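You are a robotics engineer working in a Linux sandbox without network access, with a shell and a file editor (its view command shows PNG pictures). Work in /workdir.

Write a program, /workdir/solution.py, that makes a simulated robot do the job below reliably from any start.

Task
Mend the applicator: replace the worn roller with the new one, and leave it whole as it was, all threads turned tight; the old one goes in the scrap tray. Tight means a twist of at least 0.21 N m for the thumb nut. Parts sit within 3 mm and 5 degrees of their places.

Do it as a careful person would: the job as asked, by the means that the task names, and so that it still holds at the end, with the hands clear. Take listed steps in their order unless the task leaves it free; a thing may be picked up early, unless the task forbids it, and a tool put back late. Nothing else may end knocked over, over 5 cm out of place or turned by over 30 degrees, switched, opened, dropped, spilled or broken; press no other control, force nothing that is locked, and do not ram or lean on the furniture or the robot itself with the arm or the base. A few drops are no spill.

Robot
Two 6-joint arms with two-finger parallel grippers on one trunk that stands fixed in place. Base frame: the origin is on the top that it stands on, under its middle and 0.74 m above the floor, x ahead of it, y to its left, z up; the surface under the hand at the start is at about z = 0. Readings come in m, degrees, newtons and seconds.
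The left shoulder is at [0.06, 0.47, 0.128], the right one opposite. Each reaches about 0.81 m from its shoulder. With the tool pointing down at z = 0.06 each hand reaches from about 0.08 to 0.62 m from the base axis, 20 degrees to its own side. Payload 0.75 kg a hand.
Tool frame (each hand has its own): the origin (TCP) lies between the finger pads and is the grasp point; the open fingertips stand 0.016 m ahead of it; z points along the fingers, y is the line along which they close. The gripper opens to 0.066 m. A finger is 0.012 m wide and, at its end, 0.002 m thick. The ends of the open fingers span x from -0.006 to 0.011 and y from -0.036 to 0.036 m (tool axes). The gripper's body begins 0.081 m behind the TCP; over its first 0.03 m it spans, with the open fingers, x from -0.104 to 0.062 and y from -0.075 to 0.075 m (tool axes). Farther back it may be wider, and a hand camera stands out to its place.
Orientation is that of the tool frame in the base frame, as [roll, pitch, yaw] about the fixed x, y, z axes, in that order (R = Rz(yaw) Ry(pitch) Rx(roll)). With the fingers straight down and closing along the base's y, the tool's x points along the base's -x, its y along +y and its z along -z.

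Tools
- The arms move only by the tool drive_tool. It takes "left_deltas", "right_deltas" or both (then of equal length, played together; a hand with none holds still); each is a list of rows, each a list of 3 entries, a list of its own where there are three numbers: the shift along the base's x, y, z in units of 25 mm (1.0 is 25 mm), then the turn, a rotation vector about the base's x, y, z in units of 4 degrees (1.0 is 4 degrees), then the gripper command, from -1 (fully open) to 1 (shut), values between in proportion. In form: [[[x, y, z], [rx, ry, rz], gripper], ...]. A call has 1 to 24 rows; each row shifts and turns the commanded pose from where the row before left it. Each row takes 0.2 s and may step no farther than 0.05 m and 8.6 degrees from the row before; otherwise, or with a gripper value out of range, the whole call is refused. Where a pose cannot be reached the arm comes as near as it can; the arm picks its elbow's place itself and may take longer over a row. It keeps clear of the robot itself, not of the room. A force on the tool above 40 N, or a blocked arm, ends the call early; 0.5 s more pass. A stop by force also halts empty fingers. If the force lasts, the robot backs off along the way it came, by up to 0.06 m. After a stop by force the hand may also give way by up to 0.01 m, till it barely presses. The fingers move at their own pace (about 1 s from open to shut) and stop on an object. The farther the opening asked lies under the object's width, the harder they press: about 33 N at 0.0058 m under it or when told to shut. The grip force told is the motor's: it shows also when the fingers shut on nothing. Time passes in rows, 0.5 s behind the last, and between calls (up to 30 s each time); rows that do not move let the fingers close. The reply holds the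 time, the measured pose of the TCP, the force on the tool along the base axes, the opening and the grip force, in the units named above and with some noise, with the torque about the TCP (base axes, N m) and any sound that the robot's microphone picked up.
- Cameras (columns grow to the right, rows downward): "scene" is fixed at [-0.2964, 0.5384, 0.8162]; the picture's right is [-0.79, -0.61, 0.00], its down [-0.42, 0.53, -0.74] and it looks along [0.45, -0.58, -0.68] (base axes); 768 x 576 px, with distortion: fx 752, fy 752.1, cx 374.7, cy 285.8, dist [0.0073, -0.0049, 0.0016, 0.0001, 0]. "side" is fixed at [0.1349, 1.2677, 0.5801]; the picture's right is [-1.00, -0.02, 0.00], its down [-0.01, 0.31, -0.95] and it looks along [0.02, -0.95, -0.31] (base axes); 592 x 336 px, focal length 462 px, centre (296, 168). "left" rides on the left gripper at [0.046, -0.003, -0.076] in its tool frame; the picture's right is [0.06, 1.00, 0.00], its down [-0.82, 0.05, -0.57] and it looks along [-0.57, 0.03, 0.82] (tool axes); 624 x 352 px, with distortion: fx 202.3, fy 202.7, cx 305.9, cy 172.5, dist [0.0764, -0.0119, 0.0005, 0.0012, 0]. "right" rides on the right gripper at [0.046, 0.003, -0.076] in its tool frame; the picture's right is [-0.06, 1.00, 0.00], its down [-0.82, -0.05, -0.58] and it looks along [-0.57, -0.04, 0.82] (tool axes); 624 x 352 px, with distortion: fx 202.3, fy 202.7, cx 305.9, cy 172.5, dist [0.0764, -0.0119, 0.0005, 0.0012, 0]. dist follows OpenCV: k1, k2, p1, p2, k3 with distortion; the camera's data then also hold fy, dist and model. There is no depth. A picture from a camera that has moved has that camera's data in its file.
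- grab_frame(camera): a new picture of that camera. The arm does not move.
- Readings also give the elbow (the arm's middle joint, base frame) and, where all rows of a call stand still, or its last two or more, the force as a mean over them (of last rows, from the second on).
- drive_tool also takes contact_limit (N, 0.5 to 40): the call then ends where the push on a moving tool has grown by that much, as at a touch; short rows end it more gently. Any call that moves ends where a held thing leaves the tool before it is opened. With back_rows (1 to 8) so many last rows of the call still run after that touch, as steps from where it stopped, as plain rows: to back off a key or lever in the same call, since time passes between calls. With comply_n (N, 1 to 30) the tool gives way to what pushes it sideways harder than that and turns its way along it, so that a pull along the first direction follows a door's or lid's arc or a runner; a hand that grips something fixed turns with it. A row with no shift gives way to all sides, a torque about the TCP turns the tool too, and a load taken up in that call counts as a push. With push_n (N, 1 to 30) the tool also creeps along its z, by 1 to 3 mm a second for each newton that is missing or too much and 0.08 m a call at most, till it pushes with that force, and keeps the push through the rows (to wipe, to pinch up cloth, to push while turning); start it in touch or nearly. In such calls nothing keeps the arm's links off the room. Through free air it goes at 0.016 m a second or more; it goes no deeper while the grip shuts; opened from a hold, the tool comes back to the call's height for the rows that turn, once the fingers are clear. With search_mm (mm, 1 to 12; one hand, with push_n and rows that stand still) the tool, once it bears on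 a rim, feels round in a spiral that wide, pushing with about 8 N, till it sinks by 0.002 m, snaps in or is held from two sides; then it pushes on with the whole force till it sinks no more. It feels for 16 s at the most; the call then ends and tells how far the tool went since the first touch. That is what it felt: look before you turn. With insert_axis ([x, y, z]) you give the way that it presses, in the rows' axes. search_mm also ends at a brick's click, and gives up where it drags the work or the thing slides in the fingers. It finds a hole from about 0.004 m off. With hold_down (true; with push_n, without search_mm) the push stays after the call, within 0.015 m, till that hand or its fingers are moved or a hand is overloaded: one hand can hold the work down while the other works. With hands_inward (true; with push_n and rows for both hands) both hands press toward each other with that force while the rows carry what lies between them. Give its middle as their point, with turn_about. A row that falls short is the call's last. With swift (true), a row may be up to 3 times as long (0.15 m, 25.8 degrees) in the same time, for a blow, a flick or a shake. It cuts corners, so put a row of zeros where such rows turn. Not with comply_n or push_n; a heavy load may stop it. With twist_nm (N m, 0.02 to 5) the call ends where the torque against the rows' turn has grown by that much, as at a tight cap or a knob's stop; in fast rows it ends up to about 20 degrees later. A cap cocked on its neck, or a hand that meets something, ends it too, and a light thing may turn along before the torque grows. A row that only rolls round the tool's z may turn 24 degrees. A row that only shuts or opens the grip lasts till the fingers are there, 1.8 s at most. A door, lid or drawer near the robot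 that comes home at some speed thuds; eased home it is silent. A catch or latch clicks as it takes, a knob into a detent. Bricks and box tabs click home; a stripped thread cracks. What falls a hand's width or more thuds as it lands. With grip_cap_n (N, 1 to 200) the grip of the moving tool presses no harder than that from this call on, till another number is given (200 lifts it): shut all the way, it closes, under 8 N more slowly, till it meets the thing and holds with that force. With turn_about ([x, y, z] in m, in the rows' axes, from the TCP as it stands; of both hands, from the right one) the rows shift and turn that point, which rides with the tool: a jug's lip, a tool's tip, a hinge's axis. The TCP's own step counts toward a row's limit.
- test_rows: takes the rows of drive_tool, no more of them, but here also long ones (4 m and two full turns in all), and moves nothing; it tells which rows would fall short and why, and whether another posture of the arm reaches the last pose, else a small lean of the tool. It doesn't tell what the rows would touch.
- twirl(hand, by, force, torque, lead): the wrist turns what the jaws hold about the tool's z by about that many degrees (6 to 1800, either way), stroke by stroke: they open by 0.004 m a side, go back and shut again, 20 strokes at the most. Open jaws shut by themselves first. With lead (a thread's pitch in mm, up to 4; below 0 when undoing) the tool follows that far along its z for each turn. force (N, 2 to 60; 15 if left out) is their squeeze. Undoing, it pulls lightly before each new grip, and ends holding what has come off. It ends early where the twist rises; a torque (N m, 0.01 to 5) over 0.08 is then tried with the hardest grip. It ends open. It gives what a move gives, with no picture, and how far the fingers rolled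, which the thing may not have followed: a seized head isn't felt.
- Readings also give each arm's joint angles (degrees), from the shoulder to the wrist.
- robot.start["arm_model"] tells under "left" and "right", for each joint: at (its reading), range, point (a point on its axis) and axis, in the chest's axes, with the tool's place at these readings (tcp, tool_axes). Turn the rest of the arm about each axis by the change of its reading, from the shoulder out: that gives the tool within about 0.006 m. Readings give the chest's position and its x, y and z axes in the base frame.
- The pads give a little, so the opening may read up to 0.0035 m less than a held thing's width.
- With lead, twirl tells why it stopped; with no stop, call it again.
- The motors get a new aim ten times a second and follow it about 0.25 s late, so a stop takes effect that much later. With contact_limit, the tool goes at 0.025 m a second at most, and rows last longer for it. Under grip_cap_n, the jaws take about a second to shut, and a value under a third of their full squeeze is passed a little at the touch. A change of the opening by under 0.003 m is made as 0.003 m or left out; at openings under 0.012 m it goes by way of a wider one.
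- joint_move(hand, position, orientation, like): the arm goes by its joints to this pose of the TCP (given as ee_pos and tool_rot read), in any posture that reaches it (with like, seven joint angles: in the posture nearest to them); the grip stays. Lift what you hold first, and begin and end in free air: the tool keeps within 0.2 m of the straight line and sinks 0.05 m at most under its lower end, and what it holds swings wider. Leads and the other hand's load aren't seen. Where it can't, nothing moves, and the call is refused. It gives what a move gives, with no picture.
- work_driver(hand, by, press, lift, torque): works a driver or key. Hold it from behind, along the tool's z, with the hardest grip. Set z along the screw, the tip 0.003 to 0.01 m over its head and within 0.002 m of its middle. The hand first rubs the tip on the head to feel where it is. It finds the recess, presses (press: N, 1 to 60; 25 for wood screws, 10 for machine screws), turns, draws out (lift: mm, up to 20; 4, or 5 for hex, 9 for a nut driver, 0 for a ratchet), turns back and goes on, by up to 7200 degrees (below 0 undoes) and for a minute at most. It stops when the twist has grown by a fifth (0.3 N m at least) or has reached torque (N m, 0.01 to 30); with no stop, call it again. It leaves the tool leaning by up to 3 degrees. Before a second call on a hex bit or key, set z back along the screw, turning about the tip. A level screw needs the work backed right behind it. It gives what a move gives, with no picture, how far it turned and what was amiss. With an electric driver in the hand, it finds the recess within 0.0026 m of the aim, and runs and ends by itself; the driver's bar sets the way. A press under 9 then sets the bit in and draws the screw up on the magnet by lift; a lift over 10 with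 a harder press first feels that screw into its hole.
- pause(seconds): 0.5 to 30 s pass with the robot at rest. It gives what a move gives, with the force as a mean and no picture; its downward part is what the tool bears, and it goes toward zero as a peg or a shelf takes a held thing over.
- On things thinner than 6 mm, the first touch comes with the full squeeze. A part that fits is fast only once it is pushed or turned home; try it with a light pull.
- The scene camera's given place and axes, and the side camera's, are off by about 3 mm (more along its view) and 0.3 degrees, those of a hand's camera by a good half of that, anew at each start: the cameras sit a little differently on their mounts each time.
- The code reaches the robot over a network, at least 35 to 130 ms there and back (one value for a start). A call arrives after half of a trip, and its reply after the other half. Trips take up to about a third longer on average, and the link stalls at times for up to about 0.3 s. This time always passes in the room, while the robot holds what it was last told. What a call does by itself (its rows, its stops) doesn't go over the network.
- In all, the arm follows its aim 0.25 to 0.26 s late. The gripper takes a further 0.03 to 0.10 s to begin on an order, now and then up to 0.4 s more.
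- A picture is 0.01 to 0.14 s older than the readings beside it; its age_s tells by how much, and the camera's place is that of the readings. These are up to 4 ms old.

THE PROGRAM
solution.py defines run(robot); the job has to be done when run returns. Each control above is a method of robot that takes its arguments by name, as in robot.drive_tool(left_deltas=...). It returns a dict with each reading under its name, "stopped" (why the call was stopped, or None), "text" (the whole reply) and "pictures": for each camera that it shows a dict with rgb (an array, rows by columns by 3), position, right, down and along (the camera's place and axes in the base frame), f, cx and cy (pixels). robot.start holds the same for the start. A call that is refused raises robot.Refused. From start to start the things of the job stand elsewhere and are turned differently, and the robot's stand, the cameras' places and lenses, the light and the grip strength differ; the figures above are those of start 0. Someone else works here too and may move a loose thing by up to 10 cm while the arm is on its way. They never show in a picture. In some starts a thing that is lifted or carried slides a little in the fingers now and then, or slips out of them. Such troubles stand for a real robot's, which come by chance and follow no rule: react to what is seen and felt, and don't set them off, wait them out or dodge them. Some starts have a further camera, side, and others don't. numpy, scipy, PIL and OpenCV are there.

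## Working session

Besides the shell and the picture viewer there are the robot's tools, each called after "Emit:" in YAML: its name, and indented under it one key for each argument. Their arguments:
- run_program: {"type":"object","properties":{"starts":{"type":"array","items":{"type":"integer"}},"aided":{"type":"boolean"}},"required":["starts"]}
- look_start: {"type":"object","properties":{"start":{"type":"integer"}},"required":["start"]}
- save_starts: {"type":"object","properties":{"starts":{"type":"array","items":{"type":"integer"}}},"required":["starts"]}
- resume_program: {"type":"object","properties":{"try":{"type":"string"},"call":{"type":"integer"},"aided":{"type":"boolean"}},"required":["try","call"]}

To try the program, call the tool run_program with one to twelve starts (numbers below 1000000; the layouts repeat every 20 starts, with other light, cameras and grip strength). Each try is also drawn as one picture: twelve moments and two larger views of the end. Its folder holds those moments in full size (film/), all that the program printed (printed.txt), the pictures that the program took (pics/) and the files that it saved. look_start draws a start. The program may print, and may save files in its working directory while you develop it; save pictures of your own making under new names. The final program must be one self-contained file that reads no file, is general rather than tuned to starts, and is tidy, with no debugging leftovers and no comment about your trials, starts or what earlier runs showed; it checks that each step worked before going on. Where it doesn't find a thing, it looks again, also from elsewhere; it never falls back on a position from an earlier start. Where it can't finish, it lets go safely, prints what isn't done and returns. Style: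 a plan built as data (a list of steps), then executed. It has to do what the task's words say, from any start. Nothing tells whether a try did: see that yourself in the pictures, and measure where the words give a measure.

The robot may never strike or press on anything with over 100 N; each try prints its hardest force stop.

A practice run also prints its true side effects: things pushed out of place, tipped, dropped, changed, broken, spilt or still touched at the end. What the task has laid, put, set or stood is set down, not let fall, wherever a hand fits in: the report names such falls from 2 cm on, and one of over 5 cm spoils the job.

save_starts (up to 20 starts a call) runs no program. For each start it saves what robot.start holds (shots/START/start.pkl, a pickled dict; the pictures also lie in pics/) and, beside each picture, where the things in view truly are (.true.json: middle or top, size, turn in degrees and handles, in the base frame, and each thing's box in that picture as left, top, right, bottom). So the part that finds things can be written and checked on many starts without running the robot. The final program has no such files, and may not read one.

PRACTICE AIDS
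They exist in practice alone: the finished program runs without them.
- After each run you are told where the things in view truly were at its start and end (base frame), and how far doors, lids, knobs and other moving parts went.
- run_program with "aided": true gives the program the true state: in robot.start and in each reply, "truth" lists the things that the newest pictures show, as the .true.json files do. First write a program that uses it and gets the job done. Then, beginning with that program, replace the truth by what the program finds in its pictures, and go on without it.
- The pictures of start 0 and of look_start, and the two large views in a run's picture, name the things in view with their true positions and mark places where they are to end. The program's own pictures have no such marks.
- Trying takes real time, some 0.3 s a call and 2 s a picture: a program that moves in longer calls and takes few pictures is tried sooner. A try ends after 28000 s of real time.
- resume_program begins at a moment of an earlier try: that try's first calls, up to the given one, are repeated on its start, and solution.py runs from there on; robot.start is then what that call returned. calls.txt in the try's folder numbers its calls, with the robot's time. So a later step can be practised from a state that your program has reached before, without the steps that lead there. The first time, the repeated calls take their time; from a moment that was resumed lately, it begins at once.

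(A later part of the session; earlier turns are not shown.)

```bash
cd /workdir; cat src/c_view.py src/d_hand.py
```

```text
# ---------------------------------------------------------------- pictures

class Lens:
    """Maps between points in a camera's own frame and its pixels."""

    def __init__(self, picture):
        self.focal = np.array([picture["f"], picture.get("fy", picture["f"])])
        self.middle = np.array([picture["cx"], picture["cy"]]) - 0.5
        self.bend = np.asarray(picture.get("dist", np.zeros(5)), float)
        self.size = np.array(picture["rgb"].shape[1::-1])

    def distort(self, flat):
        k1, k2, p1, p2 = self.bend[:4]
        x, y = flat[..., 0], flat[..., 1]
        r2 = np.minimum(x * x + y * y, 4.5)
        gain = 1 + k1 * r2 + k2 * r2 * r2
        return np.stack([x * gain + 2 * p1 * x * y + p2 * (r2 + 2 * x * x),
                         y * gain + 2 * p2 * x * y + p1 * (r2 + 2 * y * y)], -1)

    def project(self, points):
        flat = np.clip(points[..., :2] / np.maximum(points[..., 2:], 1e-4), -8, 8)
        return self.distort(flat) * self.focal + self.middle

    def rays(self, pixels):
        goal = (np.asarray(pixels, float) - self.middle) / self.focal
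        flat = goal.copy()
        for _ in range(8):
            flat += 0.9 * (goal - self.distort(flat))
        return unit(np.concatenate([flat, np.ones_like(flat[..., :1])], -1))


def stated_pose(picture):
    axes = np.array([picture["right"], picture["down"], picture["along"]], float).T
    return pose(picture["position"], Rotation.from_matrix(axes).as_matrix())


def sample(image, pixels):
    """The image's values at pixels of any array shape, interpolated."""
    flat = np.asarray(pixels, np.float32).reshape(-1, 2)
    padded = np.resize(flat, (len(flat) // 1024 + 1, 1024, 2))
    values = cv2.remap(image, padded, None, cv2.INTER_LINEAR, borderMode=cv2.BORDER_REPLICATE)
    return values.reshape(-1, *image.shape[2:])[:len(flat)].reshape(pixels.shape[:-1] + image.shape[2:])


def shades(colours):
    """Brightness, warmth and greenness of colours that are given relative to the table's."""
    red, green, blue = np.moveaxis(np.asarray(colours, np.float32), -1, 0)
    total = red + green + blue + 0.15
    return np.stack([np.log(total / 3.15), (red - blue) / total, (green - (red + blue) / 2) / total], -1)


def likeness(shade, tints):
    """From 0 to 1, how well shades match the numbered tints."""
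    return np.exp(-0.5 * (((shade - TINT_MEAN[tints]) / TINT_SPREAD[tints]) ** 2).sum(-1))


@dataclass
class Fit:
    """How well a picture bears out a fitted pose."""
    edges: int = 0          # outline points that were found
    share: float = 0.0      # their share of those that should show
    doubt: np.ndarray = field(default_factory=lambda: np.eye(6) * 1e6)     # covariance of the step


class View:
    """One picture, with the best known pose of its camera, which may be off by unsteady degrees."""

    def __init__(self, picture, camera, hidden=None, unsteady=0.0):
        self.lens, self.camera, self.unsteady = Lens(picture), camera, unsteady
        self.rgb = picture["rgb"].astype(np.float32)
        self.clear = np.ones(self.rgb.shape[:2], np.float32) if hidden is None else 1 - hidden.astype(np.float32)
        self.clear[[0, -2, -1]] = self.clear[:, [0, -2, -1]] = 0
        self.rgb /= self.table_colour()
        self.shade = shades(cv2.GaussianBlur(self.rgb, (0, 0), 0.6))

    def table_colour(self):
        """The commonest light, sandy colour where the camera looks at the table."""
        pixels = np.mgrid[2:self.lens.size[0]:5, 2:self.lens.size[1]:5].reshape(2, -1).T
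        spots = self.on_level(pixels, 0.0)
        colours = sample(cv2.blur(self.rgb, (3, 3)), pixels) + 1
        warmth = (colours[:, 0] + colours[:, 1]) / 2 / colours[:, 2]
        sandy = (warmth > 1.04) & (warmth < 1.7) & (colours[:, 0] < 1.4 * colours[:, 1])
        sandy &= (sample(self.clear, pixels) > 0.9) & (np.abs(spots[:, :2] - (0.17, 0.0)) < (0.24, 0.55)).all(1)
        colours = np.log(colours[sandy] if sandy.sum() > 30 else colours)
        colours = colours[colours.sum(1) >= np.median(colours.sum(1))]
        middle = np.median(colours, axis=0)
        for _ in range(4):
            offset = colours - middle
            weight = np.exp(-0.5 * (offset.mean(1) / 0.15) ** 2 - 0.5 * (offset.std(1) / 0.03) ** 2) + 1e-9
            middle = weight @ colours / weight.sum()
        return np.exp(middle).astype(np.float32)

    def pixels(self, points):
        return self.lens.project(carry(inverse(self.camera), points))

    def rays(self, pixels):
        return self.lens.rays(pixels) @ self.camera[:3, :3].T

    def on_level(self, pixels, height):
        rays, eye = self.rays(pixels), self.camera[:3, 3]
        return eye + rays * ((height - eye[2]) / np.minimum(rays[..., 2:], -1e-3))

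    def shows(self, pixels):
        return sample(self.clear, pixels) > 0.99

    def probe(self, points, bodies):
        """For each point the picture's shade there, the tint that the bodies would show, and whether it is in view."""
        eye, pixels = self.camera[:3, 3], self.pixels(points)
        seen = self.shows(pixels) & ((points - eye) @ self.camera[:3, 2] > 0.02)
        tints = np.zeros(len(points), int)
        tints[seen] = cast(bodies, eye, unit(points[seen] - eye))[1]
        return sample(self.shade, pixels), tints, seen

    def agreement(self, body, others):
        """The share of the body's visible pixels that have the colours they should, unless its colour spills over."""
        pixels = self.pixels(carry(body.pose, np.mgrid[-1:2:2, -1:2:2, 0:2].reshape(3, -1).T * body.extent()))
        low, high = np.clip([pixels.min(0) - 6, pixels.max(0) + 6], 1, self.lens.size - 2)
        pitch = max(1.0, np.sqrt(np.prod(high - low) / 4000))
        grid = np.mgrid[low[0]:high[0] + 0.1:pitch, low[1]:high[1] + 0.1:pitch]
        pixels = grid.reshape(2, -1).T
        _, tints, owner = cast([body] + others, self.camera[:3, 3], self.rays(pixels))
        shade, shown = sample(self.shade, pixels), self.shows(pixels)
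        right, own = likeness(shade, tints) > 0.05, (owner == 0) & shown
        beside = pitch * cv2.distanceTransform((owner != 0).astype(np.uint8).reshape(grid.shape[1:]), cv2.DIST_L2, 3).ravel()
        border = shown & (beside > 2) & (beside < 4 + 2 * pitch)
        spilt = ~right & (likeness(shade, TINT_NUMBER[body.solids[0].tint]) > 0.05)
        return right[own].sum() / (own.sum() + 10) * (1 - spilt[border].sum() / (border.sum() + 10))

    def evidence(self, kind, others):
        """A function that tells for many poses at once how much of the picture a thing would explain there."""
        points, normals, tints = kind.skin
        pixels = np.mgrid[:self.lens.size[0]:2, :self.lens.size[1]:2].T
        eye, shade, shape = self.camera[:3, 3], self.shade[::2, ::2], pixels.shape[:2]
        depth, expected, owner = (part.reshape(shape) for part in cast(others, eye, self.rays(pixels).reshape(-1, 3)))
        depth, expected = np.where(owner < 0, np.inf, depth + 0.01), likeness(shade, expected) ** 0.5
        own, tints = np.unique(tints, return_inverse=True)
        own = np.stack([likeness(shade, tint) ** 0.5 for tint in own])
        votes = (own / (own + expected + 0.1) - 0.45) * self.clear[::2, ::2]

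        def explained(poses):
            axes = poses[:, :3, :3].transpose(0, 2, 1)
            spots = points @ axes + poses[:, None, :3, 3]
            far = np.linalg.norm(spots - eye, axis=-1)
            area = np.maximum(((eye - spots) * (normals @ axes)).sum(-1), 0) / far ** 3
            column, row = np.moveaxis(np.clip(np.rint(self.pixels(spots) / 2), 0, (shape[1] - 1, shape[0] - 1)).astype(int), -1, 0)
            return (votes[tints, row, column] * area * (far < depth[row, column])).sum(1)

        return explained

    def outline(self, bodies, others):
        """Visible outline points of the bodies, their normals in the picture and the tints on both sides."""
        eye = self.camera[:3, 3]
        points, directions = [np.zeros((0, 3))], [np.zeros((0, 3))]
        for body in bodies:
            local_eye = carry(inverse(body.pose), eye)
            spacing = np.clip(2.5 * np.linalg.norm(local_eye) / self.lens.focal[0], 0.001, 0.003)
            for solid in body.solids:
                if solid.sharp:
                    found, along = solid.outline(local_eye, spacing)
                    points.append(carry(body.pose, found))
                    directions.append(along @ body.pose[:3, :3].T)
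        points, directions = np.vstack(points), np.vstack(directions)
        pixels = self.pixels(points)
        keep = self.shows(pixels) & ((points - eye) @ self.camera[:3, 2] > 0.02)
        points, directions, pixels = points[keep], directions[keep], pixels[keep]
        normals = unit(self.pixels(points + 1e-4 * directions) - pixels)[:, ::-1] * [1, -1]
        probes = pixels + np.array([-2.0, -0.2, 0.2, 2.0])[:, None, None] * normals
        depth, tints, _ = cast(bodies + others, eye, self.rays(probes.reshape(-1, 2)))
        depth, tints = depth.reshape(4, -1), tints.reshape(4, -1)
        keep = (tints[0] == tints[1]) & (tints[2] == tints[3]) & (tints[1] != tints[2])
        keep &= depth[1:3].max(0) > np.linalg.norm(points - eye, axis=1) - 0.002
        keep &= self.shows(probes).all(0)
        return points[keep], normals[keep], tints[0, keep], tints[3, keep]

    def edges(self, pixels, normals, before, after, reach):
        """Where along each normal the one tint gives way to the other, and how surely."""
        steps = np.arange(-reach - 2, reach + 2.01, 0.5)
        line = pixels[:, None] + steps[:, None] * normals[:, None]
        across = normals[:, None, ::-1] * [0.8, -0.8]
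        colours = sum(sample(self.rgb, line + k * across) for k in (-1, 0, 1)) / 3
        slope = np.linalg.norm(colours[:, 2:] - colours[:, :-2], axis=-1)
        left, slope, right = slope[:, 2:-4], slope[:, 3:-3], slope[:, 4:-2]
        shade = shades(colours)
        first, second = shade[:, :-8], shade[:, 8:]
        before, after = before[:, None], after[:, None]
        match = np.sqrt((likeness(first, before) + 0.01) * (likeness(second, after) + 0.01))
        change = ((second - first) * unit(SHADE_WEIGHT * (TINT_MEAN[after] - TINT_MEAN[before])) * SHADE_WEIGHT).sum(-1)
        score = match ** 0.5 * np.clip(change / 0.3, 0, 1) * slope / (slope + 0.08)
        score *= (slope >= left) & (slope > right) & self.shows(line[:, 4:-4])
        best = (score * np.exp(-0.5 * (steps[4:-4] / reach) ** 2)).argmax(1)
        at = np.arange(len(best)), best
        shift = 0.25 * (right[at] - left[at]) / np.maximum(2 * slope[at] - left[at] - right[at], 1e-6)
        return pixels + (steps[4 + best] + np.clip(shift, -0.3, 0.3))[:, None] * normals, score[at]

    def coarse(self, bodies, others, pivot, spread):
        """The step about the pivot that lays the bodies best over their colours."""
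        points = self.outline(bodies, others)[0]
        if len(points) < 8:
            return np.zeros(6)
        pixels = self.pixels(points)
        low, high = np.maximum(pixels.min(0) - 14, 2), np.minimum(pixels.max(0) + 14, self.lens.size - 3)
        pitch = max(1.5, np.sqrt(np.prod(high - low) / 1500))
        pixels = np.mgrid[low[0]:high[0]:pitch, low[1]:high[1]:pitch].reshape(2, -1).T
        rays, eye = self.rays(pixels), self.camera[:3, 3]
        depth, tints, owner = cast(bodies + others, eye, rays)
        own = (owner >= 0) & (owner < len(bodies))
        nearest = np.linalg.norm(pixels[:, None] - self.pixels(points[::3]), axis=-1)
        keep = own | (nearest.min(1) < 14)
        depth = np.where(own, depth, np.linalg.norm(points[::3] - eye, axis=1)[nearest.argmin(1)])
        local = carry(inverse(pivot), eye + rays * depth[:, None])[keep]
        kinds, tints = np.unique(tints[keep], return_inverse=True)
        maps = np.stack([likeness(self.shade, kind) ** 0.5 for kind in kinds]) + 0.02
        maps = (maps / (maps.sum(0) + 0.05) - 0.3) * self.clear
        weight = np.bincount(tints)[tints] ** -0.5
        weight /= weight.sum()
        to_camera, dice = inverse(self.camera) @ pivot, np.random.default_rng(0)
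        middle, scatter = np.zeros(6), np.eye(6)
        for count in (900, 300, 300, 200, 200, 200, 200):
            draws = middle + dice.normal(size=(count, 6)) @ np.linalg.cholesky(scatter).T
            draws[0] = middle
            steps = draws * spread
            moved = local @ (to_camera[:3, :3] @ turn(steps[:, 3:])).transpose(0, 2, 1)
            spots = self.lens.project(moved + carry(to_camera, steps[:, :3])[:, None])
            column, row = np.moveaxis(np.clip(np.rint(spots), 0, self.lens.size - 1).astype(int), -1, 0)
            score = maps[tints, row, column] @ weight - 0.003 * (draws ** 2).sum(1)
            best = draws[np.argsort(-score)[:20]]
            middle, scatter = best[:8].mean(0), 1.3 * np.cov(best.T) + 0.05 * scatter
        return middle * spread

    def fit(self, bodies, others, pivot, spread, search=True, by_camera=False):
        """Move the bodies as one, about the pivot, till their outlines lie on the picture's.

        spread tells how far off they may be, along and about the pivot's axes.  With
        by_camera the bodies stay where they are, and the camera's pose is corrected instead.
        """
        spread = np.maximum(np.asarray(spread, float), 1e-7)
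        camera, places = self.camera, [body.pose for body in bodies]

        def adopt(step):
            motion = pivot @ nudge(step) @ inverse(pivot)
            if by_camera:
                self.camera = inverse(motion) @ camera
            else:
                for body, place in zip(bodies, places):
                    body.pose = motion @ place
            return np.eye(4) if by_camera else motion

        step = self.coarse(bodies, others, pivot, spread) if search else np.zeros(6)
        to_camera, result = inverse(camera) @ pivot, Fit()
        for reach, slack in ((6, 2.0), (4, 1.0), (2.5, 0.6), (2, 0.4)):
            motion = adopt(step)
            points, normals, before, after = self.outline(bodies, others)
            if len(points) < 8:
                break
            found, score = self.edges(self.pixels(points), normals, before, after, reach)
            local, weight = carry(inverse(motion @ pivot), points), np.where(score > 0.08, score, 0.0)

            def misses(trial):
                return ((self.lens.project(carry(to_camera @ nudge(trial), local)) - found) * normals).sum(1)

            for _ in range(5):
                miss = misses(step)
                slopes = np.stack([misses(step + d) - miss for d in 1e-3 * np.diag(spread)], 1) * 1e3
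                trust = weight / (1 + (miss / slack) ** 2) ** 2 / EDGE_NOISE ** 2
                sureness = slopes.T @ (slopes * trust[:, None]) + np.eye(6)
                step = step - spread * np.linalg.solve(sureness, slopes.T @ (trust * miss) + step / spread)
            good = (weight > 0) & (np.abs(misses(step)) < 1.0)
            result = Fit(int(good.sum()), good.mean(), np.linalg.inv(sureness) * np.outer(spread, spread))
< truncated lines 270-335 >
...oal)
        within = (angles > self.limits[:, 0] + 5).all() and (angles < self.limits[:, 1] - 5).all()
        return within and angles[2] > self.LEAST_ELBOW and apart(goal, self.place(angles)[0]) < 0.001


class ErrorMap:
    """Learns from pictures how far the tool truly lies from its reading (Gaussian process regression)."""

    JOINT_OFFSET = np.array([2.0, 1.0, 1.0, 2.5, 2.5, 2.5])
    JOINT_DRIFT = np.array([0.15, 0.25, 0.25, 0.3, 0.3, 0.3])
    JOINT_PLAY = np.array([0.05, 0.05, 0.05, 0.15, 0.15, 0.15])
    POSTURE_RANGE = np.array([40.0, 35.0, 45.0, 40.0, 40.0, 200.0])

    def __init__(self, chain):
        self.chain = chain
        self.places, self.errors = [], np.zeros(0)
        self.relations = self.weights = np.zeros((0, 0))

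    def describe(self, angles):
        tool, slopes = self.chain.place(angles)
        return angles, slopes, tool[:3, :3], len(self.places)

    def relation(self, first, second):
        likeness_of_postures = np.exp(-0.5 * (((first[0] - second[0]) / self.POSTURE_RANGE) ** 2).sum())
        joints = self.JOINT_OFFSET ** 2 + self.JOINT_DRIFT ** 2 * likeness_of_postures
        joints = joints + self.JOINT_PLAY ** 2 * np.exp(-abs(first[3] - second[3]) / 4)
        result = first[1] * joints @ second[1].T
        result[:3, :3] += 0.007 ** 2 * np.eye(3) + 0.001 ** 2 * first[2] @ second[2].T
        result[3:, 3:] += 0.3 ** 2 * np.eye(3) + 0.3 ** 2 * first[2] @ second[2].T
        return result

    def relations_to(self, here):
        return np.hstack([np.zeros((6, 0))] + [self.relation(here, place) for place in self.places])

    def add(self, angles, error, doubt):
        here = self.describe(angles)
        border = self.relations_to(here)
        self.relations = np.block([[self.relations, border.T], [border, self.relation(here, here) + doubt]])
        self.places.append(here)
        self.errors = np.r_[self.errors, error]
        self.weights = np.linalg.inv(self.relations)

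    def at(self, angles):
        """The expected step from reading to true pose, and its spread."""
        here = self.describe(angles)
        relations = self.relations_to(here)
        shares = relations @ self.weights
        return shares @ self.errors, np.sqrt(np.abs(np.diag(self.relation(here, here) - shares @ relations.T)))


class Hand:
    """One arm with its gripper and camera.  Poses are true ones unless they are called readings."""

    def __init__(self, robot, side):
        self.robot, self.side = robot, side
        self.chain = Chain(robot.start, side)
        self.errors = ErrorMap(self.chain)
        self.load = self.held = None        # the part that it holds, and that part's pose in the tool frame
        self.dead_ends = []
        self.home = fingers_down((*(self.chain.shoulder * (1, 0.77) + (0.19, 0)), 0.25), 0)
        self.note(robot.start)
        self.command, self.opening = self.reading, FULL_OPENING
        picture = robot.start["pictures"][side]
        self.lens, self.mount = Lens(picture), inverse(self.reading) @ stated_pose(picture)
        self.mount_found = self.find_mount(picture)

    def note(self, reply):
        def value(name):
            return np.array(reply[f"{self.side}_{name}"], float)

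        self.reading = pose(value("ee_pos"), Rotation.from_euler("xyz", value("tool_rot"), degrees=True).as_matrix())
        self.angles, self.width = value("joint angles")[self.chain.joints] * self.chain.signs, float(value("width"))
        self.force, self.twist = value("force"), value("wrist_torque")[2]
        self.stopped, self.out_of_reach = reply.get("stopped"), "out of reach" in reply.get("text", "")
        self.update_tool()

    def update_tool(self):
        self.tool = shifted(self.reading, self.errors.at(self.angles)[0])
        if self.load:
            self.load.pose = self.tool @ self.held

    def reading_for(self, goal):
        reading = goal
        for _ in range(2):
            reading = shifted(goal, -self.errors.at(self.chain.solve(reading))[0])
        return reading

    def angles_for(self, goal):
        return self.chain.solve(self.reading_for(goal))

    def reaches(self, goal):
        return self.chain.span(goal) < self.chain.length and self.chain.allows(self.reading_for(goal))

    def can_work_at(self, goal):
        """Whether the hand can come down to a pose, with the arm clear of its own base and of the trunk."""
        shoulder = self.chain.shoulder
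        run = goal[:2, 3] - shoulder
        past_trunk = shoulder + run * np.clip(-shoulder @ run / (run @ run), 0, 1)
        tried = any(np.hypot(*step[:2]) < 0.04 and abs(step[5]) < 25 for step in (gap(goal, end) for end in self.dead_ends))
        return (np.linalg.norm(run) > 0.19 and np.linalg.norm(past_trunk) > 0.055 and not tried
                and self.reaches(goal) and self.reaches(raised(goal, 0.05)))

    def eased(self, goal):
        """The goal, leaning outward as far as it takes to reach it."""
        axis = np.cross(unit(np.r_[goal[:2, 3] - self.chain.shoulder, 0]), UP)
        leaning = (shifted(goal, np.r_[0, 0, 0, lean * axis]) for lean in range(0, 36, 5))
        return next(filter(self.reaches, leaning), goal)

    def wound(self, goal, angle):
        """The goal spun so that the last joint stands at the angle."""
        return spun(goal, self.angles_for(goal)[5] - angle)

    # -- moving

    def drive(self, steps, **options):
        """Play steps of the commanded pose, one row each.  Without options, any stop is trouble."""
        grip = 1 - 2 * self.opening / FULL_OPENING
        for first in range(0, len(steps), MOST_ROWS):
            batch = steps[first:first + MOST_ROWS]
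            rows = [[(step[:3] / ROW_SHIFT).tolist(), (step[3:] / ROW_TURN).tolist(), grip] for step in batch]
            self.note(self.robot.drive_tool(**{f"{self.side}_deltas": rows}, **options))
            for step in batch:
                self.command = shifted(self.command, step)
            if self.stopped or self.out_of_reach or "push_n" in options:
                self.command = self.reading
            if self.load and not self.grips(self.load):
                part, self.load = self.load, None
                part.state, part.fell = LOST, True
                raise Trouble(f"the {part.name} slipped out of the fingers")
            if self.stopped and not options:
                raise Trouble(f"the {self.side} hand was {self.stopped}")
            if self.out_of_reach:
                self.back_out("can't reach its goal")

    def back_out(self, why):
        """Give up the move, and note the pose so that the next try takes another."""
        self.dead_ends = self.dead_ends[-2:] + [self.tool]
        raise Trouble(f"the {self.side} hand {why}")

    def follow(self, goals, pace=0.03):
        """Go through the poses on straight lines, in rows no longer than pace."""
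        steps, command = [], self.command
        for goal in map(self.reading_for, goals):
            step, command = gap(goal, command), goal
            count = int(np.ceil(max(np.linalg.norm(step[:3]) / pace, np.linalg.norm(step[3:]) / 8.4, 1e-9)))
            steps += [step / count] * count
        self.drive(steps)
        if (np.abs(gap(self.command, self.reading) / MM_DEGREES) > (20, 20, 40, 7, 7, 7)).any():
            self.back_out("fell short")

    def swing(self, goal):
        """Go to a pose through free air by the joints, which also makes the commanded pose known."""
        reading = self.reading_for(goal)
        angles = np.zeros(7)
        angles[self.chain.joints] = self.chain.solve(reading) * self.chain.signs
        self.note(self.robot.joint_move(
            hand=self.side, position=reading[:3, 3].tolist(), like=angles.tolist(),
            orientation=Rotation.from_matrix(reading[:3, :3]).as_euler("xyz", degrees=True).tolist()))
        self.command = reading

    def miss(self, goal):
        """The step to the goal, for the foot of what the hand holds or else for its tool point."""
        point = self.held if self.load else np.eye(4)
        return gap(goal @ point, self.tool @ point)

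    def settle(self, goal):
        """Go to a pose in free air, unless the hand is about there."""
        if np.linalg.norm(self.miss(goal) / MM_DEGREES / (3, 3, 9, 1.5, 1.5, 2)) > 1:
            self.follow([goal], pace=0.02)

    def creep(self, goal, stride=0.007, limit=10.0):
        """Go up or down to a pose in short steps that also make up for drift.  False if the way is blocked."""
        way, idle = np.sign(self.miss(goal)[2]), None
        for _ in range(int(abs(self.miss(goal)[2]) / stride) + 7):
            step, height = self.miss(goal), self.tool[2, 3]
            if way * step[2] < 0.001:
                return True
            step[2] = way * min(stride, 0.8 * way * step[2] + 0.0003)
            self.drive([step * (0.8, 0.8, 1.0, 0.3, 0.3, 0.5)])
            idle = self.force[2] if idle is None else idle
            if way * (idle - self.force[2]) > limit and (self.tool[2, 3] - height) / step[2] < 0.6:
                return False
        return False

    def align(self, goal, slack, lever=0.0):
        """Trim the place on its level, and the yaw by its effect at the lever's end."""
        for _ in range(6):
            step = self.miss(goal)
            aside, swung = np.hypot(*step[:2]), abs(np.radians(step[5])) * lever
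            if max(aside, swung) < slack and step[2] < 0.002:
                break
            step[:2] *= 0.8 * (aside > slack / 2)
            step[2] *= step[2] > 0.0015
            step[3:] *= (0.0, 0.0, 0.7 * (swung > slack))
            self.drive([step])

    def set_opening(self, opening):
        self.opening = opening
        self.drive([STILL])

    def take(self, part):
        """Count the part between the shut fingers as held; the pads centre and square it."""
        held = inverse(self.tool) @ part.pose
        across = held[1, :3] * (1, part.kind.round, 0)
        centre = carry(held, (0, 0, part.kind.hold)) * (1, 0, 1)
        axes = turn(np.degrees(np.cross(held[:3, :3] @ unit(across), (0, 1, 0)))) @ held[:3, :3]
        self.load, self.held, part.state = part, pose(centre - axes[:, 2] * part.kind.hold, axes), HELD
        self.update_tool()

    def let_go(self, state):
        part, self.load = self.load, None
        part.state, part.fell = state, state == LOST
        self.set_opening(part.kind.opening)

    def grips(self, part):
        return -0.007 < self.width - part.kind.size[0] < 0.004

    def holds_squarely(self):
        """Whether its load lies in the fingers as it must to be fitted."""
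        kind = self.load.kind
        off_axis = abs(carry(self.held, (0, 0, kind.size[2] / 2))[0])
        return 180 - tilt_of(self.held) <= kind.most_lean and (kind is not NUT or off_axis < 0.002)

    def roll(self, angle, rise=0.0, pace=23.9, **options):
        """Turn about the tool's own axis, anticlockwise from above."""
        count = int(np.ceil(abs(angle) / pace))
        self.drive([np.r_[0, 0, rise, -angle * self.command[:3, 2]] / count] * count, **options)

    # -- seeing

    def finger(self, side, shares):
        """Points on one finger's outline in the tool frame; side n of the outline has shares n to n + 1."""
        corners = np.vstack([FINGER, FINGER[:1]])
        points = np.stack([np.interp(shares, np.arange(len(corners)), column) for column in corners.T], -1)
        return (points + (0, self.width / 2, 0)) * (1, side, 1)

    def find_mount(self, picture):
        """Correct the camera's place on the gripper by the outline of the fingers, if that shows well."""
        view = View(picture, stated_pose(picture))
        shares = np.r_[np.linspace(1.25, 1.95, 16), np.linspace(2.15, 2.85, 8), np.linspace(3.03, 3.47, 18)]
        points = np.vstack([self.finger(side, shares) for side in (-1, 1)])
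        ahead = np.vstack([self.finger(side, shares + 0.001 * side) for side in (-1, 1)])
        tints = [np.full(len(points), TINT_NUMBER[tint]) for tint in ("table", "dark")]
        start, offset = self.mount, np.zeros(3)

        def pixels(spots, offset):
            return self.lens.project(carry(inverse(pose(offset * 1e-3) @ start), spots))

        for reach, slack in ((10, 3.0), (6, 1.0), (3, 0.4), (2, 0.3)):
            normals = unit(pixels(ahead, offset) - pixels(points, offset))[:, ::-1] * [1, -1]
            found, score = view.edges(pixels(points, offset), normals, *tints, reach)
            weight = np.sqrt(score) * (score > 0.08)
            offset = least_squares(
                lambda trial: np.r_[((pixels(points, trial) - found) * normals).sum(1) * weight, 0.1 * trial],
                offset, loss="cauchy", f_scale=slack).x
        good = (weight > 0) & (np.abs(((pixels(points, offset) - found) * normals).sum(1)) < 0.8)
        if min(good[np.tile(shares.astype(int), 2) == side].mean() for side in (1, 2, 3)) < 0.45:
            return False
        self.mount, self.errors = pose(offset * 1e-3) @ start, ErrorMap(self.chain)
        self.update_tool()
        return True

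    def view(self):
        picture = self.robot.grab_frame(camera=self.side)["pictures"][self.side]
        self.mount_found = self.mount_found or self.find_mount(picture)
        hidden = np.zeros(picture["rgb"].shape[:2], np.uint8)
        for side in (-1, 1):
            outline = carry(inverse(self.mount), self.finger(side, np.arange(0, len(FINGER), 0.125)))
            cv2.fillPoly(hidden, [np.rint(self.lens.project(outline)).astype(np.int32)], 1)
        hidden = cv2.dilate(hidden, np.ones((5, 5), np.uint8))
        return View(picture, self.tool @ self.mount, hidden, self.errors.at(self.angles)[1][3:].max())

    def sight(self, view, fixed, others):
        """Find the hand's true pose from bodies whose place is known.  False if the picture doesn't tell."""
        spread = 1.5 * self.errors.at(self.angles)[1] + MM_DEGREES * (1.5, 1.5, 1.5, 0.5, 0.5, 0.5)
        fit = view.fit(fixed, others, pose(self.tool[:3, 3]), spread, by_camera=True)
        sure = fit.edges >= 60 and fit.share >= 0.6
        if sure:
            self.errors.add(self.angles, gap(view.camera @ inverse(self.mount), self.reading), fit.doubt)
            self.update_tool()
        view.camera, view.unsteady = self.tool @ self.mount, self.errors.at(self.angles)[1][3:].max()
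        return sure

    def see_load(self, view, others):
        """Find how the load lies in the fingers now."""
        for doubt in (1.0, 3.0):
            trial = Body(self.load.solids, self.load.pose)
            spread = MM_DEGREES * (3 * doubt, 0.4, 3 * doubt, 0.5, 5 * doubt, 0.0 if self.load.kind.round else 1.0)
            fit = view.fit([trial], others, self.tool, spread)
            if fit.share * view.agreement(trial, others) > GOOD_MATCH:
                self.held = inverse(self.tool) @ trial.pose
                self.update_tool()
                return True
        return False
```

```bash
cd /workdir; tail -n 8 src/c_view.py; sed -n 1,70p src/d_hand.py; cat src/e_bench.py
```

```text
                trust = weight / (1 + (miss / slack) ** 2) ** 2 / EDGE_NOISE ** 2
                sureness = slopes.T @ (slopes * trust[:, None]) + np.eye(6)
                step = step - spread * np.linalg.solve(sureness, slopes.T @ (trust * miss) + step / spread)
            good = (weight > 0) & (np.abs(misses(step)) < 1.0)
            result = Fit(int(good.sum()), good.mean(), np.linalg.inv(sureness) * np.outer(spread, spread))
        adopt(step)
        return result


# ---------------------------------------------------------------- one arm

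ROW_SHIFT, ROW_TURN, MOST_ROWS = 0.025, 4.0, 24
STILL = np.zeros(6)
SEATED, LOOSE, HELD, LOST = "on the applicator", "loose", "held", "lost"


class Trouble(Exception):
    """A step did not go as it should."""


class Chain:
    """The arm's joints, from the model that the robot gives."""

    LEAST_ELBOW = 28.0      # degrees; straighter than this the arm is hard to steer

    def __init__(self, start, side):
        model = start["arm_model"][side]
        chest = pose(start["chest position"], np.array(start["chest axes"]).T)
        self.joints = [n for n, axis in enumerate(model["axis"]) if any(axis)]
        axes = unit(np.array(model["axis"])[self.joints] @ chest[:3, :3].T)
        self.signs = np.r_[np.sign(axes[0, 2]), 1, 1, 1, 1, -np.sign(axes[5, 2])]     # so that both arms count alike
        self.rest = np.array(model["at"])[self.joints] * self.signs
        self.limits = np.sort(np.array(model["range"])[self.joints] * self.signs[:, None])
        self.points, self.axes = carry(chest, model["point"])[self.joints], axes * self.signs[:, None]
        self.tool = chest @ pose(model["tcp"], Rotation.from_matrix(np.array(model["tool_axes"]).T).as_matrix())
        self.shoulder = self.points[0, :2]
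        self.length = np.linalg.norm(np.diff(self.points[[1, 2, 4]], axis=0), axis=1).sum()

    def place(self, angles):
        """The tool's pose, and its step for one degree of each joint."""
        motion, points, axes = np.eye(4), [], []
        for point, axis, rotation in zip(self.points, self.axes, turn(self.axes * (angles - self.rest)[:, None])):
            points.append(carry(motion, point))
            axes.append(motion[:3, :3] @ axis)
            motion = motion @ pose(point - rotation @ point, rotation)
        tool = motion @ self.tool
        return tool, np.c_[np.radians(np.cross(axes, tool[:3, 3] - points)), axes].T

    def bearing(self, tool):
        return np.degrees(np.arctan2(*(tool[:2, 3] - self.shoulder)[::-1]))

    def solve(self, goal):
        """The joint angles for a pose, with the elbow up."""
        swing = wrap(self.bearing(goal) - self.bearing(self.tool))
        angles = np.array([self.rest[0] + swing, 0.0, 90.0, 0.0, 90.0, self.rest[5] + swing])
        angles[5] -= yaw_of(goal) - yaw_of(self.tool)
        for _ in range(30):
            tool, slopes = self.place(angles)
            slopes, miss = slopes / MM_DEGREES[:, None], gap(goal, tool) / MM_DEGREES
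            change = np.linalg.solve(slopes.T @ slopes + 0.01 * np.eye(6), slopes.T @ miss)
            angles = angles + change / max(1.0, np.abs(change).max() / 20)
            if np.abs(change).max() < 0.01:
                break
        return wrap(angles)

    def span(self, goal):
        """How far from the shoulder the wrist is in this pose."""
        return np.linalg.norm(carry(goal @ inverse(self.tool), self.points[4]) - self.points[1])

    def allows(self, goal):
        angles = self.solve(goal)
        within = (angles > self.limits[:, 0] + 5).all() and (angles < self.limits[:, 1] - 5).all()
        return within and angles[2] > self.LEAST_ELBOW and apart(goal, self.place(angles)[0]) < 0.001


class ErrorMap:
    """Learns from pictures how far the tool truly lies from its reading (Gaussian process regression)."""


# ---------------------------------------------------------------- the bench and the things on it

CELL = 0.004
GRID = CELL * np.mgrid[-40:120, -180:160, 0:1][..., 0].transpose(1, 2, 0)


def cell_of(points):
    """The places of points in GRID, as pixels of an image that has a value for each cell."""
    return ((points - GRID[0, 0]) / CELL)[..., 1::-1]


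def room_in(free):
    """For each cell of GRID the distance to the nearest one that isn't free."""
    return CELL * cv2.distanceTransform(np.pad(free.astype(np.uint8), 1), cv2.DIST_L2, 5)[1:-1, 1:-1]


class Part(Body):
    """A loose thing; seat is its pose in the mended applicator."""

    def __init__(self, name, kind, seat=None):
        super().__init__(kind.solids, seat)
        self.name, self.kind, self.seat = name, kind, seat
        self.state = LOST if seat is None else SEATED
        self.fell = False       # whether it has yet to be picked up after a fall

    def middle(self):
        return carry(self.pose, self.kind.middle)

    def points(self):
        return carry(self.pose, self.kind.skin[0])

    def guises(self, place):
        """The poses that look the same as a given one."""
        return [place] if self.kind in (NUT, TRAY) else [place, place @ pose(2 * self.kind.middle, turn([0, 180, 0]))]

    def same_way_round(self, place):
        """Of the poses that look like a given one, the most upright; the plate keeps its ends as they were."""
        if self.kind is PLATE and place[:3, 1] @ self.pose[:3, 1] < 0:
            place = place @ upright((0, 0, 0), 180)
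        return max(self.guises(place), key=lambda guise: guise[2, 2])

    def settings(self, spot):
        """The ways to set it down at an upright pose: where it is let go, and where it then rests."""
        half, length = self.kind.size[0] / 2, self.kind.size[2]
        spot = self.same_way_round(spot)
        if self.kind.round:
            lying = pose((-length / 2, 0, half), turn([0, 90, 0]))
            return [(rest, rest) for rest in [spot] + [spun(spot, yaw) @ lying for yaw in range(0, 360, 30)]]
        tipped = pose((-half, 0, 0), turn([0, -55, 0])) @ pose((half, 0, 0))
        return [(rest @ tip, rest) for tip in (np.eye(4), tipped) for rest in (spot, spun(spot, 180))]

    def is_on_seat(self):
        leeway = (0.0025, 0.0025, 0.006 if self.kind is NUT else 0.0025)
        return self.seat is not None and tilt_of(self.pose) < 4 and (np.abs(gap(self.pose, self.seat)[:3]) < leeway).all()

    def is_on_pin(self):
        step = gap(self.pose, self.seat)
        return np.hypot(*step[:2]) < 0.006 and step[2] < entry_height(self) + 0.003

    def stands_on_table(self):
        return self.state == LOOSE and self.pose[2, 3] < 0.008 and tilt_of(self.pose) < 4


def entry_height(part):
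    """How high over its seat a part meets the top of its pin or stud."""
    return (STUD_TOP if part.kind in (NUT, PLATE) else PIN_TOP) - part.seat[2, 3]


class Bench:
    """What the pictures have shown of the bench."""

    def __init__(self, shoulders):
        self.robot_bodies = [Body(TRUNK, pose())] + [Body(ARM_BASE, pose((*place, 0))) for place in shoulders]
        self.frame, self.parts = None, {}
        self.bare = np.zeros(GRID.shape[:2], bool)
        self.elbow_room = np.zeros(GRID.shape[:2], np.float32)     # distance to where unknown things may stand

    def bodies(self, *but):
        known = [self.frame] * bool(self.frame) + [part for part in self.parts.values() if part.state != LOST]
        return [body for body in known + self.robot_bodies if body not in but]

    def landmarks(self):
        seated = [part for part in self.parts.values() if part.state == SEATED and part.kind is not NUT]
        return [self.frame] + seated

    def table_cells(self, view, points):
        """Which of the points on the table are in plain view, and which of them look like the table."""
        shade, tints, seen = view.probe(points, self.bodies())
        seen &= tints == TINT_NUMBER["table"]
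        return seen, seen & (np.abs(shade - (-0.3, 0.005, 0.0)) < (0.75, 0.05, 0.03)).all(1)

    def map_table(self, view):
        eye = view.camera[:3, 3]
        cells = ~self.bare & (np.linalg.norm(GRID - eye, axis=-1) < 2 * eye[2])
        self.bare[cells] = self.table_cells(view, GRID[cells])[1]
        strange = ~self.bare & (clearance(self.bodies(), GRID + 0.003 * UP) > 0.012)
        self.elbow_room = room_in(1 - cv2.morphologyEx(strange.astype(np.uint8), cv2.MORPH_OPEN, np.ones((7, 7))))

    def is_bare(self, view, kind, place):
        """Whether nothing unknown shows where a thing is to be set down; if it does, the map learns of it."""
        feet = carry(place, kind.footprint() + kind.middle) * (1, 1, 0)
        cells = np.linalg.norm(GRID[:, :, None] - feet, axis=-1).min(-1) < kind.size[0] / 2 + 0.015
        seen, bare = self.table_cells(view, GRID[cells])
        strange = np.zeros(cells.shape, np.uint8)
        strange[cells] = seen & ~bare
        strange = cv2.morphologyEx(strange, cv2.MORPH_OPEN, np.ones((5, 5))) > 0
        self.bare &= ~strange
        return not strange.any()

    def free_places(self, part, near):
        """Upright poses for a part on bare table with room for the fingers, the nearest to a point first."""
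        free = cv2.morphologyEx(self.bare.astype(np.uint8), cv2.MORPH_CLOSE, np.ones((3, 3)))
        for height in (0.003, 0.012):
            free &= clearance(self.bodies(part), GRID + height * UP) > 0
        room = room_in(free) - part.kind.size[0] / 2
        spots, options = GRID[::3, ::3].reshape(-1, 3), []
        detour = np.linalg.norm(spots[:, :2] - near[:2], axis=1)
        detour += 4 * np.maximum(0.125 - self.elbow_room[::3, ::3].ravel(), 0)
        for swing in [0] if part.kind.round else range(-75, 91, 15):
            yaw = swing + yaw_of(part.seat)
            feet = spots[:, None] + carry(upright((0, 0, 0), yaw), part.kind.footprint())
            margin = sample(room, cell_of(feet)).min(1)
            beyond = np.maximum(feet[..., 0].max(1) - self.frame.pose[0, 3] - 0.13, 0)
            cost = detour + 6 * np.maximum(0.04 - margin, 0) + 5 * beyond + abs(swing) / 1500
            options += [(cost[n], n, yaw) for n in np.flatnonzero(margin > 0.015)]
        places = np.zeros((0, 3))
        for _, n, yaw in sorted(options)[:1500]:
            place = np.r_[spots[n, :2], yaw / 1000]
            if (np.linalg.norm(places - place, axis=1) > 0.01 + len(places) / 2000).all():
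                places = np.vstack([places, place])
                yield upright(spots[n], yaw)

    def floor(self, *but):
        """For each cell of GRID the height of what a small thing would come to rest on."""
        heights = np.zeros(GRID.shape[:2], np.float32)
        for body in self.bodies(*but, *self.robot_bodies):
            local = carry(inverse(body.pose), GRID)
            for solid in body.solids if getattr(body, "state", None) != HELD else []:
                heights = np.maximum(heights, (solid.aside(local) < 0) * np.float32(body.pose[2, 3] + solid.high))
        return cv2.morphologyEx(heights, cv2.MORPH_OPEN, np.ones((5, 5)))

    # -- finding things

    def sightings(self, view, kind, level, others, count):
        """The places on a level or floor where the picture has most of the colour and outline of a kind of thing."""
        places = GRID + np.asarray(level)[..., None] * UP
        shade, tints, seen = view.probe(places.reshape(-1, 3) + kind.middle, others)
        own, expected = likeness(shade, TINT_NUMBER[kind.tint]) ** 0.5, likeness(shade, tints) ** 0.5
        match = (own / (own + expected + 0.1) * seen * (tints != TINT_NUMBER[kind.tint])).reshape(GRID.shape[:2])
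        half = np.array(kind.size[:2]) / 2
        span = np.arange(-int(np.hypot(*half) / CELL) - 4, int(np.hypot(*half) / CELL) + 5) * CELL
        offsets = np.stack(np.meshgrid(span, span, indexing="ij"), -1)
        yaws, scores = [0] if kind.round else range(-90, 90, 6), []
        for yaw in yaws:
            outside = (np.abs(offsets @ turn([0, 0, yaw])[:2, :2]) - half).max(-1)
            inside, ring = outside < 0, (outside > 0.005) & (outside < 0.016)
            kernel = inside / inside.sum() - 0.7 * ring / ring.sum()
            scores.append(cv2.filter2D(match.astype(np.float32), -1, kernel, borderType=cv2.BORDER_CONSTANT))
        scores = np.array(scores)
        if self.frame:
            scores *= cv2.dilate(self.bare.astype(np.uint8), np.ones((21, 21))) | (self.frame.distance(GRID) < 0.02)
        for _ in range(count):
            turned, row, column = np.unravel_index(scores.argmax(), scores.shape)
            if scores.max() < 0.08:
                return
            yield upright(places[row, column], yaws[turned])
            scores[:, np.linalg.norm(GRID - GRID[row, column], axis=-1) < 1.5 * half[0]] = 0

    def slide_to_ends(self, view, plate, others):
        """The plate's pose slid along its length till its ends lie where its colour ends; its holes repeat."""
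        along = np.arange(-0.3, 0.3, 0.002)
        points = carry(plate, np.c_[np.full(len(along), 0.012), along, np.full(len(along), PLATE.size[2])])
        shade, tints, seen = view.probe(points, others)
        own, expected = likeness(shade, TINT_NUMBER[PLATE.tint]) ** 0.5, likeness(shade, tints) ** 0.5
        eye = view.camera[:3, 3]
        seen &= cast(others, eye, unit(points - eye))[0] > np.linalg.norm(points - eye, axis=1)
        votes = (own / (own + expected + 0.05) - 0.4) * seen * (tints != TINT_NUMBER[PLATE.tint])
        shifts = along[np.abs(along) < 0.13]
        scores = (np.abs(along - shifts[:, None]) < PLATE.size[1] / 2) @ votes - 20 * np.abs(shifts)
        return plate @ pose((0, shifts[scores.argmax()], 0))

    def match(self, view, part, guess, slack=0.006, lift=0.003, tilt=0.0, swing=5.0):
        """Fit a resting part to the picture from a guess; how well it fits (0 to 1), and its pose."""
        trial, others = Body(part.solids, guess), self.bodies(part)
        middle = carry(guess, part.kind.middle)
        drift, tilt = np.radians(view.unsteady) * np.linalg.norm(middle - view.camera[:3, 3]), tilt + view.unsteady
        swing = 0.0 if part.kind.round and tilt_of(guess) < 10 else swing
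        spread = slack + drift, slack + drift, lift + drift, tilt, tilt, swing
        fit = view.fit([trial], others, pose(middle), spread)
        if part.kind is PLATE:
            fitted, trial.pose = trial.pose, self.slide_to_ends(view, trial.pose, others)
            if apart(fitted, trial.pose) > 0.001:
                fit = view.fit([trial], others, pose(trial.pose[:3, 3]), spread, search=False)
        return fit.share * view.agreement(trial, others) * (fit.edges >= 10), trial.pose

    def confirm(self, view, part):
        """Whether a part shows about where it is believed to be; if so, its pose is corrected."""
        leeway = dict(slack=0.001, swing=0.5) if part.state == SEATED else dict(tilt=5.0 * (not part.stands_on_table()))
        score, place = self.match(view, part, part.pose, **leeway)
        if score > GOOD_MATCH:
            part.pose = place
        return score > GOOD_MATCH

    def restfulness(self, part, poses):
        """From 0 to 1, how nearly a part would touch something in each pose without sinking into what is fixed."""
        points, _, tints = part.kind.skin
        points = points[tints != TINT_NUMBER["hole"]][::7] @ poses[:, :3, :3].transpose(0, 2, 1) + poses[:, None, :3, 3]
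        gaps = {body: body.distance(points).min(1) for body in self.bodies(part)}
        fixed = [gap for body, gap in gaps.items() if getattr(body, "state", SEATED) == SEATED] + [points[..., 2].min(1)]
        sunk, afloat = -np.min(fixed, 0) - 0.002, np.min(fixed + list(gaps.values()), 0) - 0.006
        return 1 / (1 + (np.maximum(sunk, 0) / 0.003) ** 2 + (np.maximum(afloat, 0) / 0.006) ** 2)

    def tumbles(self, view, part, place, explained):
        """The poses near a place in which a fallen part explains most of the picture, by several random searches."""
        kind, dice = part.kind, np.random.default_rng(0)
        sight = unit(carry(place, kind.middle) - view.camera[:3, 3])
        wobble = (70, 70, 0) if kind.round else (12, 50, 8)
        best = np.array([place @ pose(kind.middle)] * 12)
        for searches, draws, least, most in [(12, 60, 0.7, 1.4)] + [(12, 25, 0.1, 0.6)] * 4 + [(5, 40, 0.02, 0.3)] * 8:
            scale = np.exp(dice.uniform(np.log(least), np.log(most), (searches * draws, 1)))
            scale[::draws] = 0
            steps = np.tile(np.eye(4), (len(scale), 1, 1))
            steps[:, :3, :3] = Rotation.from_euler("XYZ", scale * dice.normal(0, wobble, (len(scale), 3)), True).as_matrix()
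            steps[:, :3, 3] = scale * dice.normal(0, 0.2 * np.array(kind.size), (len(scale), 3))
            trials = best[:searches].repeat(draws, 0) @ steps
            trials[:, :3, 3] += scale * dice.normal(0, 0.025, scale.shape) * sight
            poses = trials @ pose(-kind.middle)
            scores = (explained(poses) * (0.3 + self.restfulness(part, poses))).reshape(searches, draws)
            best = trials[(np.arange(searches) * draws + scores.argmax(1))[np.argsort(-scores.max(1))]]
        return best[:3] @ pose(-kind.middle)

    def hunt(self, view, part):
        """Seek a part anywhere in the picture: on its seat, standing or fallen.  How well it shows, or 0 if it doesn't."""
        kind, others, found = part.kind, self.bodies(part), [(GOOD_MATCH, None)]
        levels = [0.0] if kind is TRAY else [0.0, PIN_TOP] if kind is PLATE else [self.floor(part)]
        places = [place for level in levels for place in self.sightings(view, kind, level, others, 3 if kind.round else 2)]

        def consider(guess, handicap=0.0, **leeway):
            score, place = self.match(view, part, guess, **leeway)
            found.append((score * self.restfulness(part, raised(place, 0.0)[None])[0] ** 0.5 - handicap, place))

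        def best():
            return max(found, key=lambda result: result[0])

        for guess in [part.seat] * (part.seat is not None) + places + [spun(place, 90) for place in places if kind is TRAY]:
            if best()[0] < CLEAR_MATCH:
                consider(guess, slack=0.01, swing=12.0)
        explained = None
        for place in places * (kind is not TRAY):
            if best()[0] < CLEAR_MATCH:
                explained = explained or view.evidence(kind, others)
                for guess in self.tumbles(view, part, place, explained):
                    consider(guess, handicap=0.1, slack=0.003, tilt=4.0, swing=4.0)
        score, place = best()
        if place is None:
            return 0.0
        part.pose = part.same_way_round(place)
        part.state = SEATED if part.is_on_seat() and not part.fell else LOOSE
        return score

    def find_applicator(self, view):
        """Seek the whole applicator by its side plate, and list its parts."""
        best, slant = (GOOD_MATCH, None), view.unsteady
        for bar in self.sightings(view, PLATE, PLATE_SEAT, self.robot_bodies, 2):
            for half_turn in (0, 180):
                frame = Body(FRAME, spun(raised(bar, -PLATE_SEAT), half_turn))
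                plate = Body(PLATE.solids, raised(frame.pose, PLATE_SEAT))
                spread = np.r_[np.array([0.008, 0.008, 0.002]) + 0.005 * slant, slant, slant, 4.0]
                fit = view.fit([frame, plate], self.robot_bodies, plate.pose, spread)
                score = fit.share * view.agreement(frame, [plate] + self.robot_bodies)
                best = max(best, (score, frame.pose), key=lambda result: result[0])
        if best[1] is None:
            return False
        self.frame = Body(FRAME, upright(best[1][:3, 3] * (1, 1, 0), yaw_of(best[1])))
        for name, kind, y, height in (
                ("side plate", PLATE, 0.0, PLATE_SEAT), ("first nut", NUT, -STUD_Y, NUT_SEAT),
                ("second nut", NUT, STUD_Y, NUT_SEAT), ("worn roller", WORN_ROLLER, -PIN_Y, ROLLER_SEAT),
                ("sound roller", ROLLER, PIN_Y, ROLLER_SEAT)):
            self.parts[name] = Part(name, kind, self.frame.pose @ pose((0, y, height)))
        self.parts.update({name: Part(name, kind) for name, kind in (("new roller", ROLLER), ("scrap tray", TRAY))})
        self.tell_rollers_apart(view)
        return True

    def tell_rollers_apart(self, view):
        """Decide by their colours which pin bears the worn roller; the new one is to take its place."""
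        worn, sound = self.parts["worn roller"], self.parts["sound roller"]
        others = self.bodies(worn, sound)

        def score(*places):
            return sum(view.agreement(Body(part.solids, place), others) for part, place in zip((worn, sound), places))

        if score(sound.pose, worn.pose) > score(worn.pose, sound.pose):
            worn.pose, sound.pose = worn.seat, sound.seat = sound.seat, worn.seat
        self.parts["new roller"].seat = worn.seat
```

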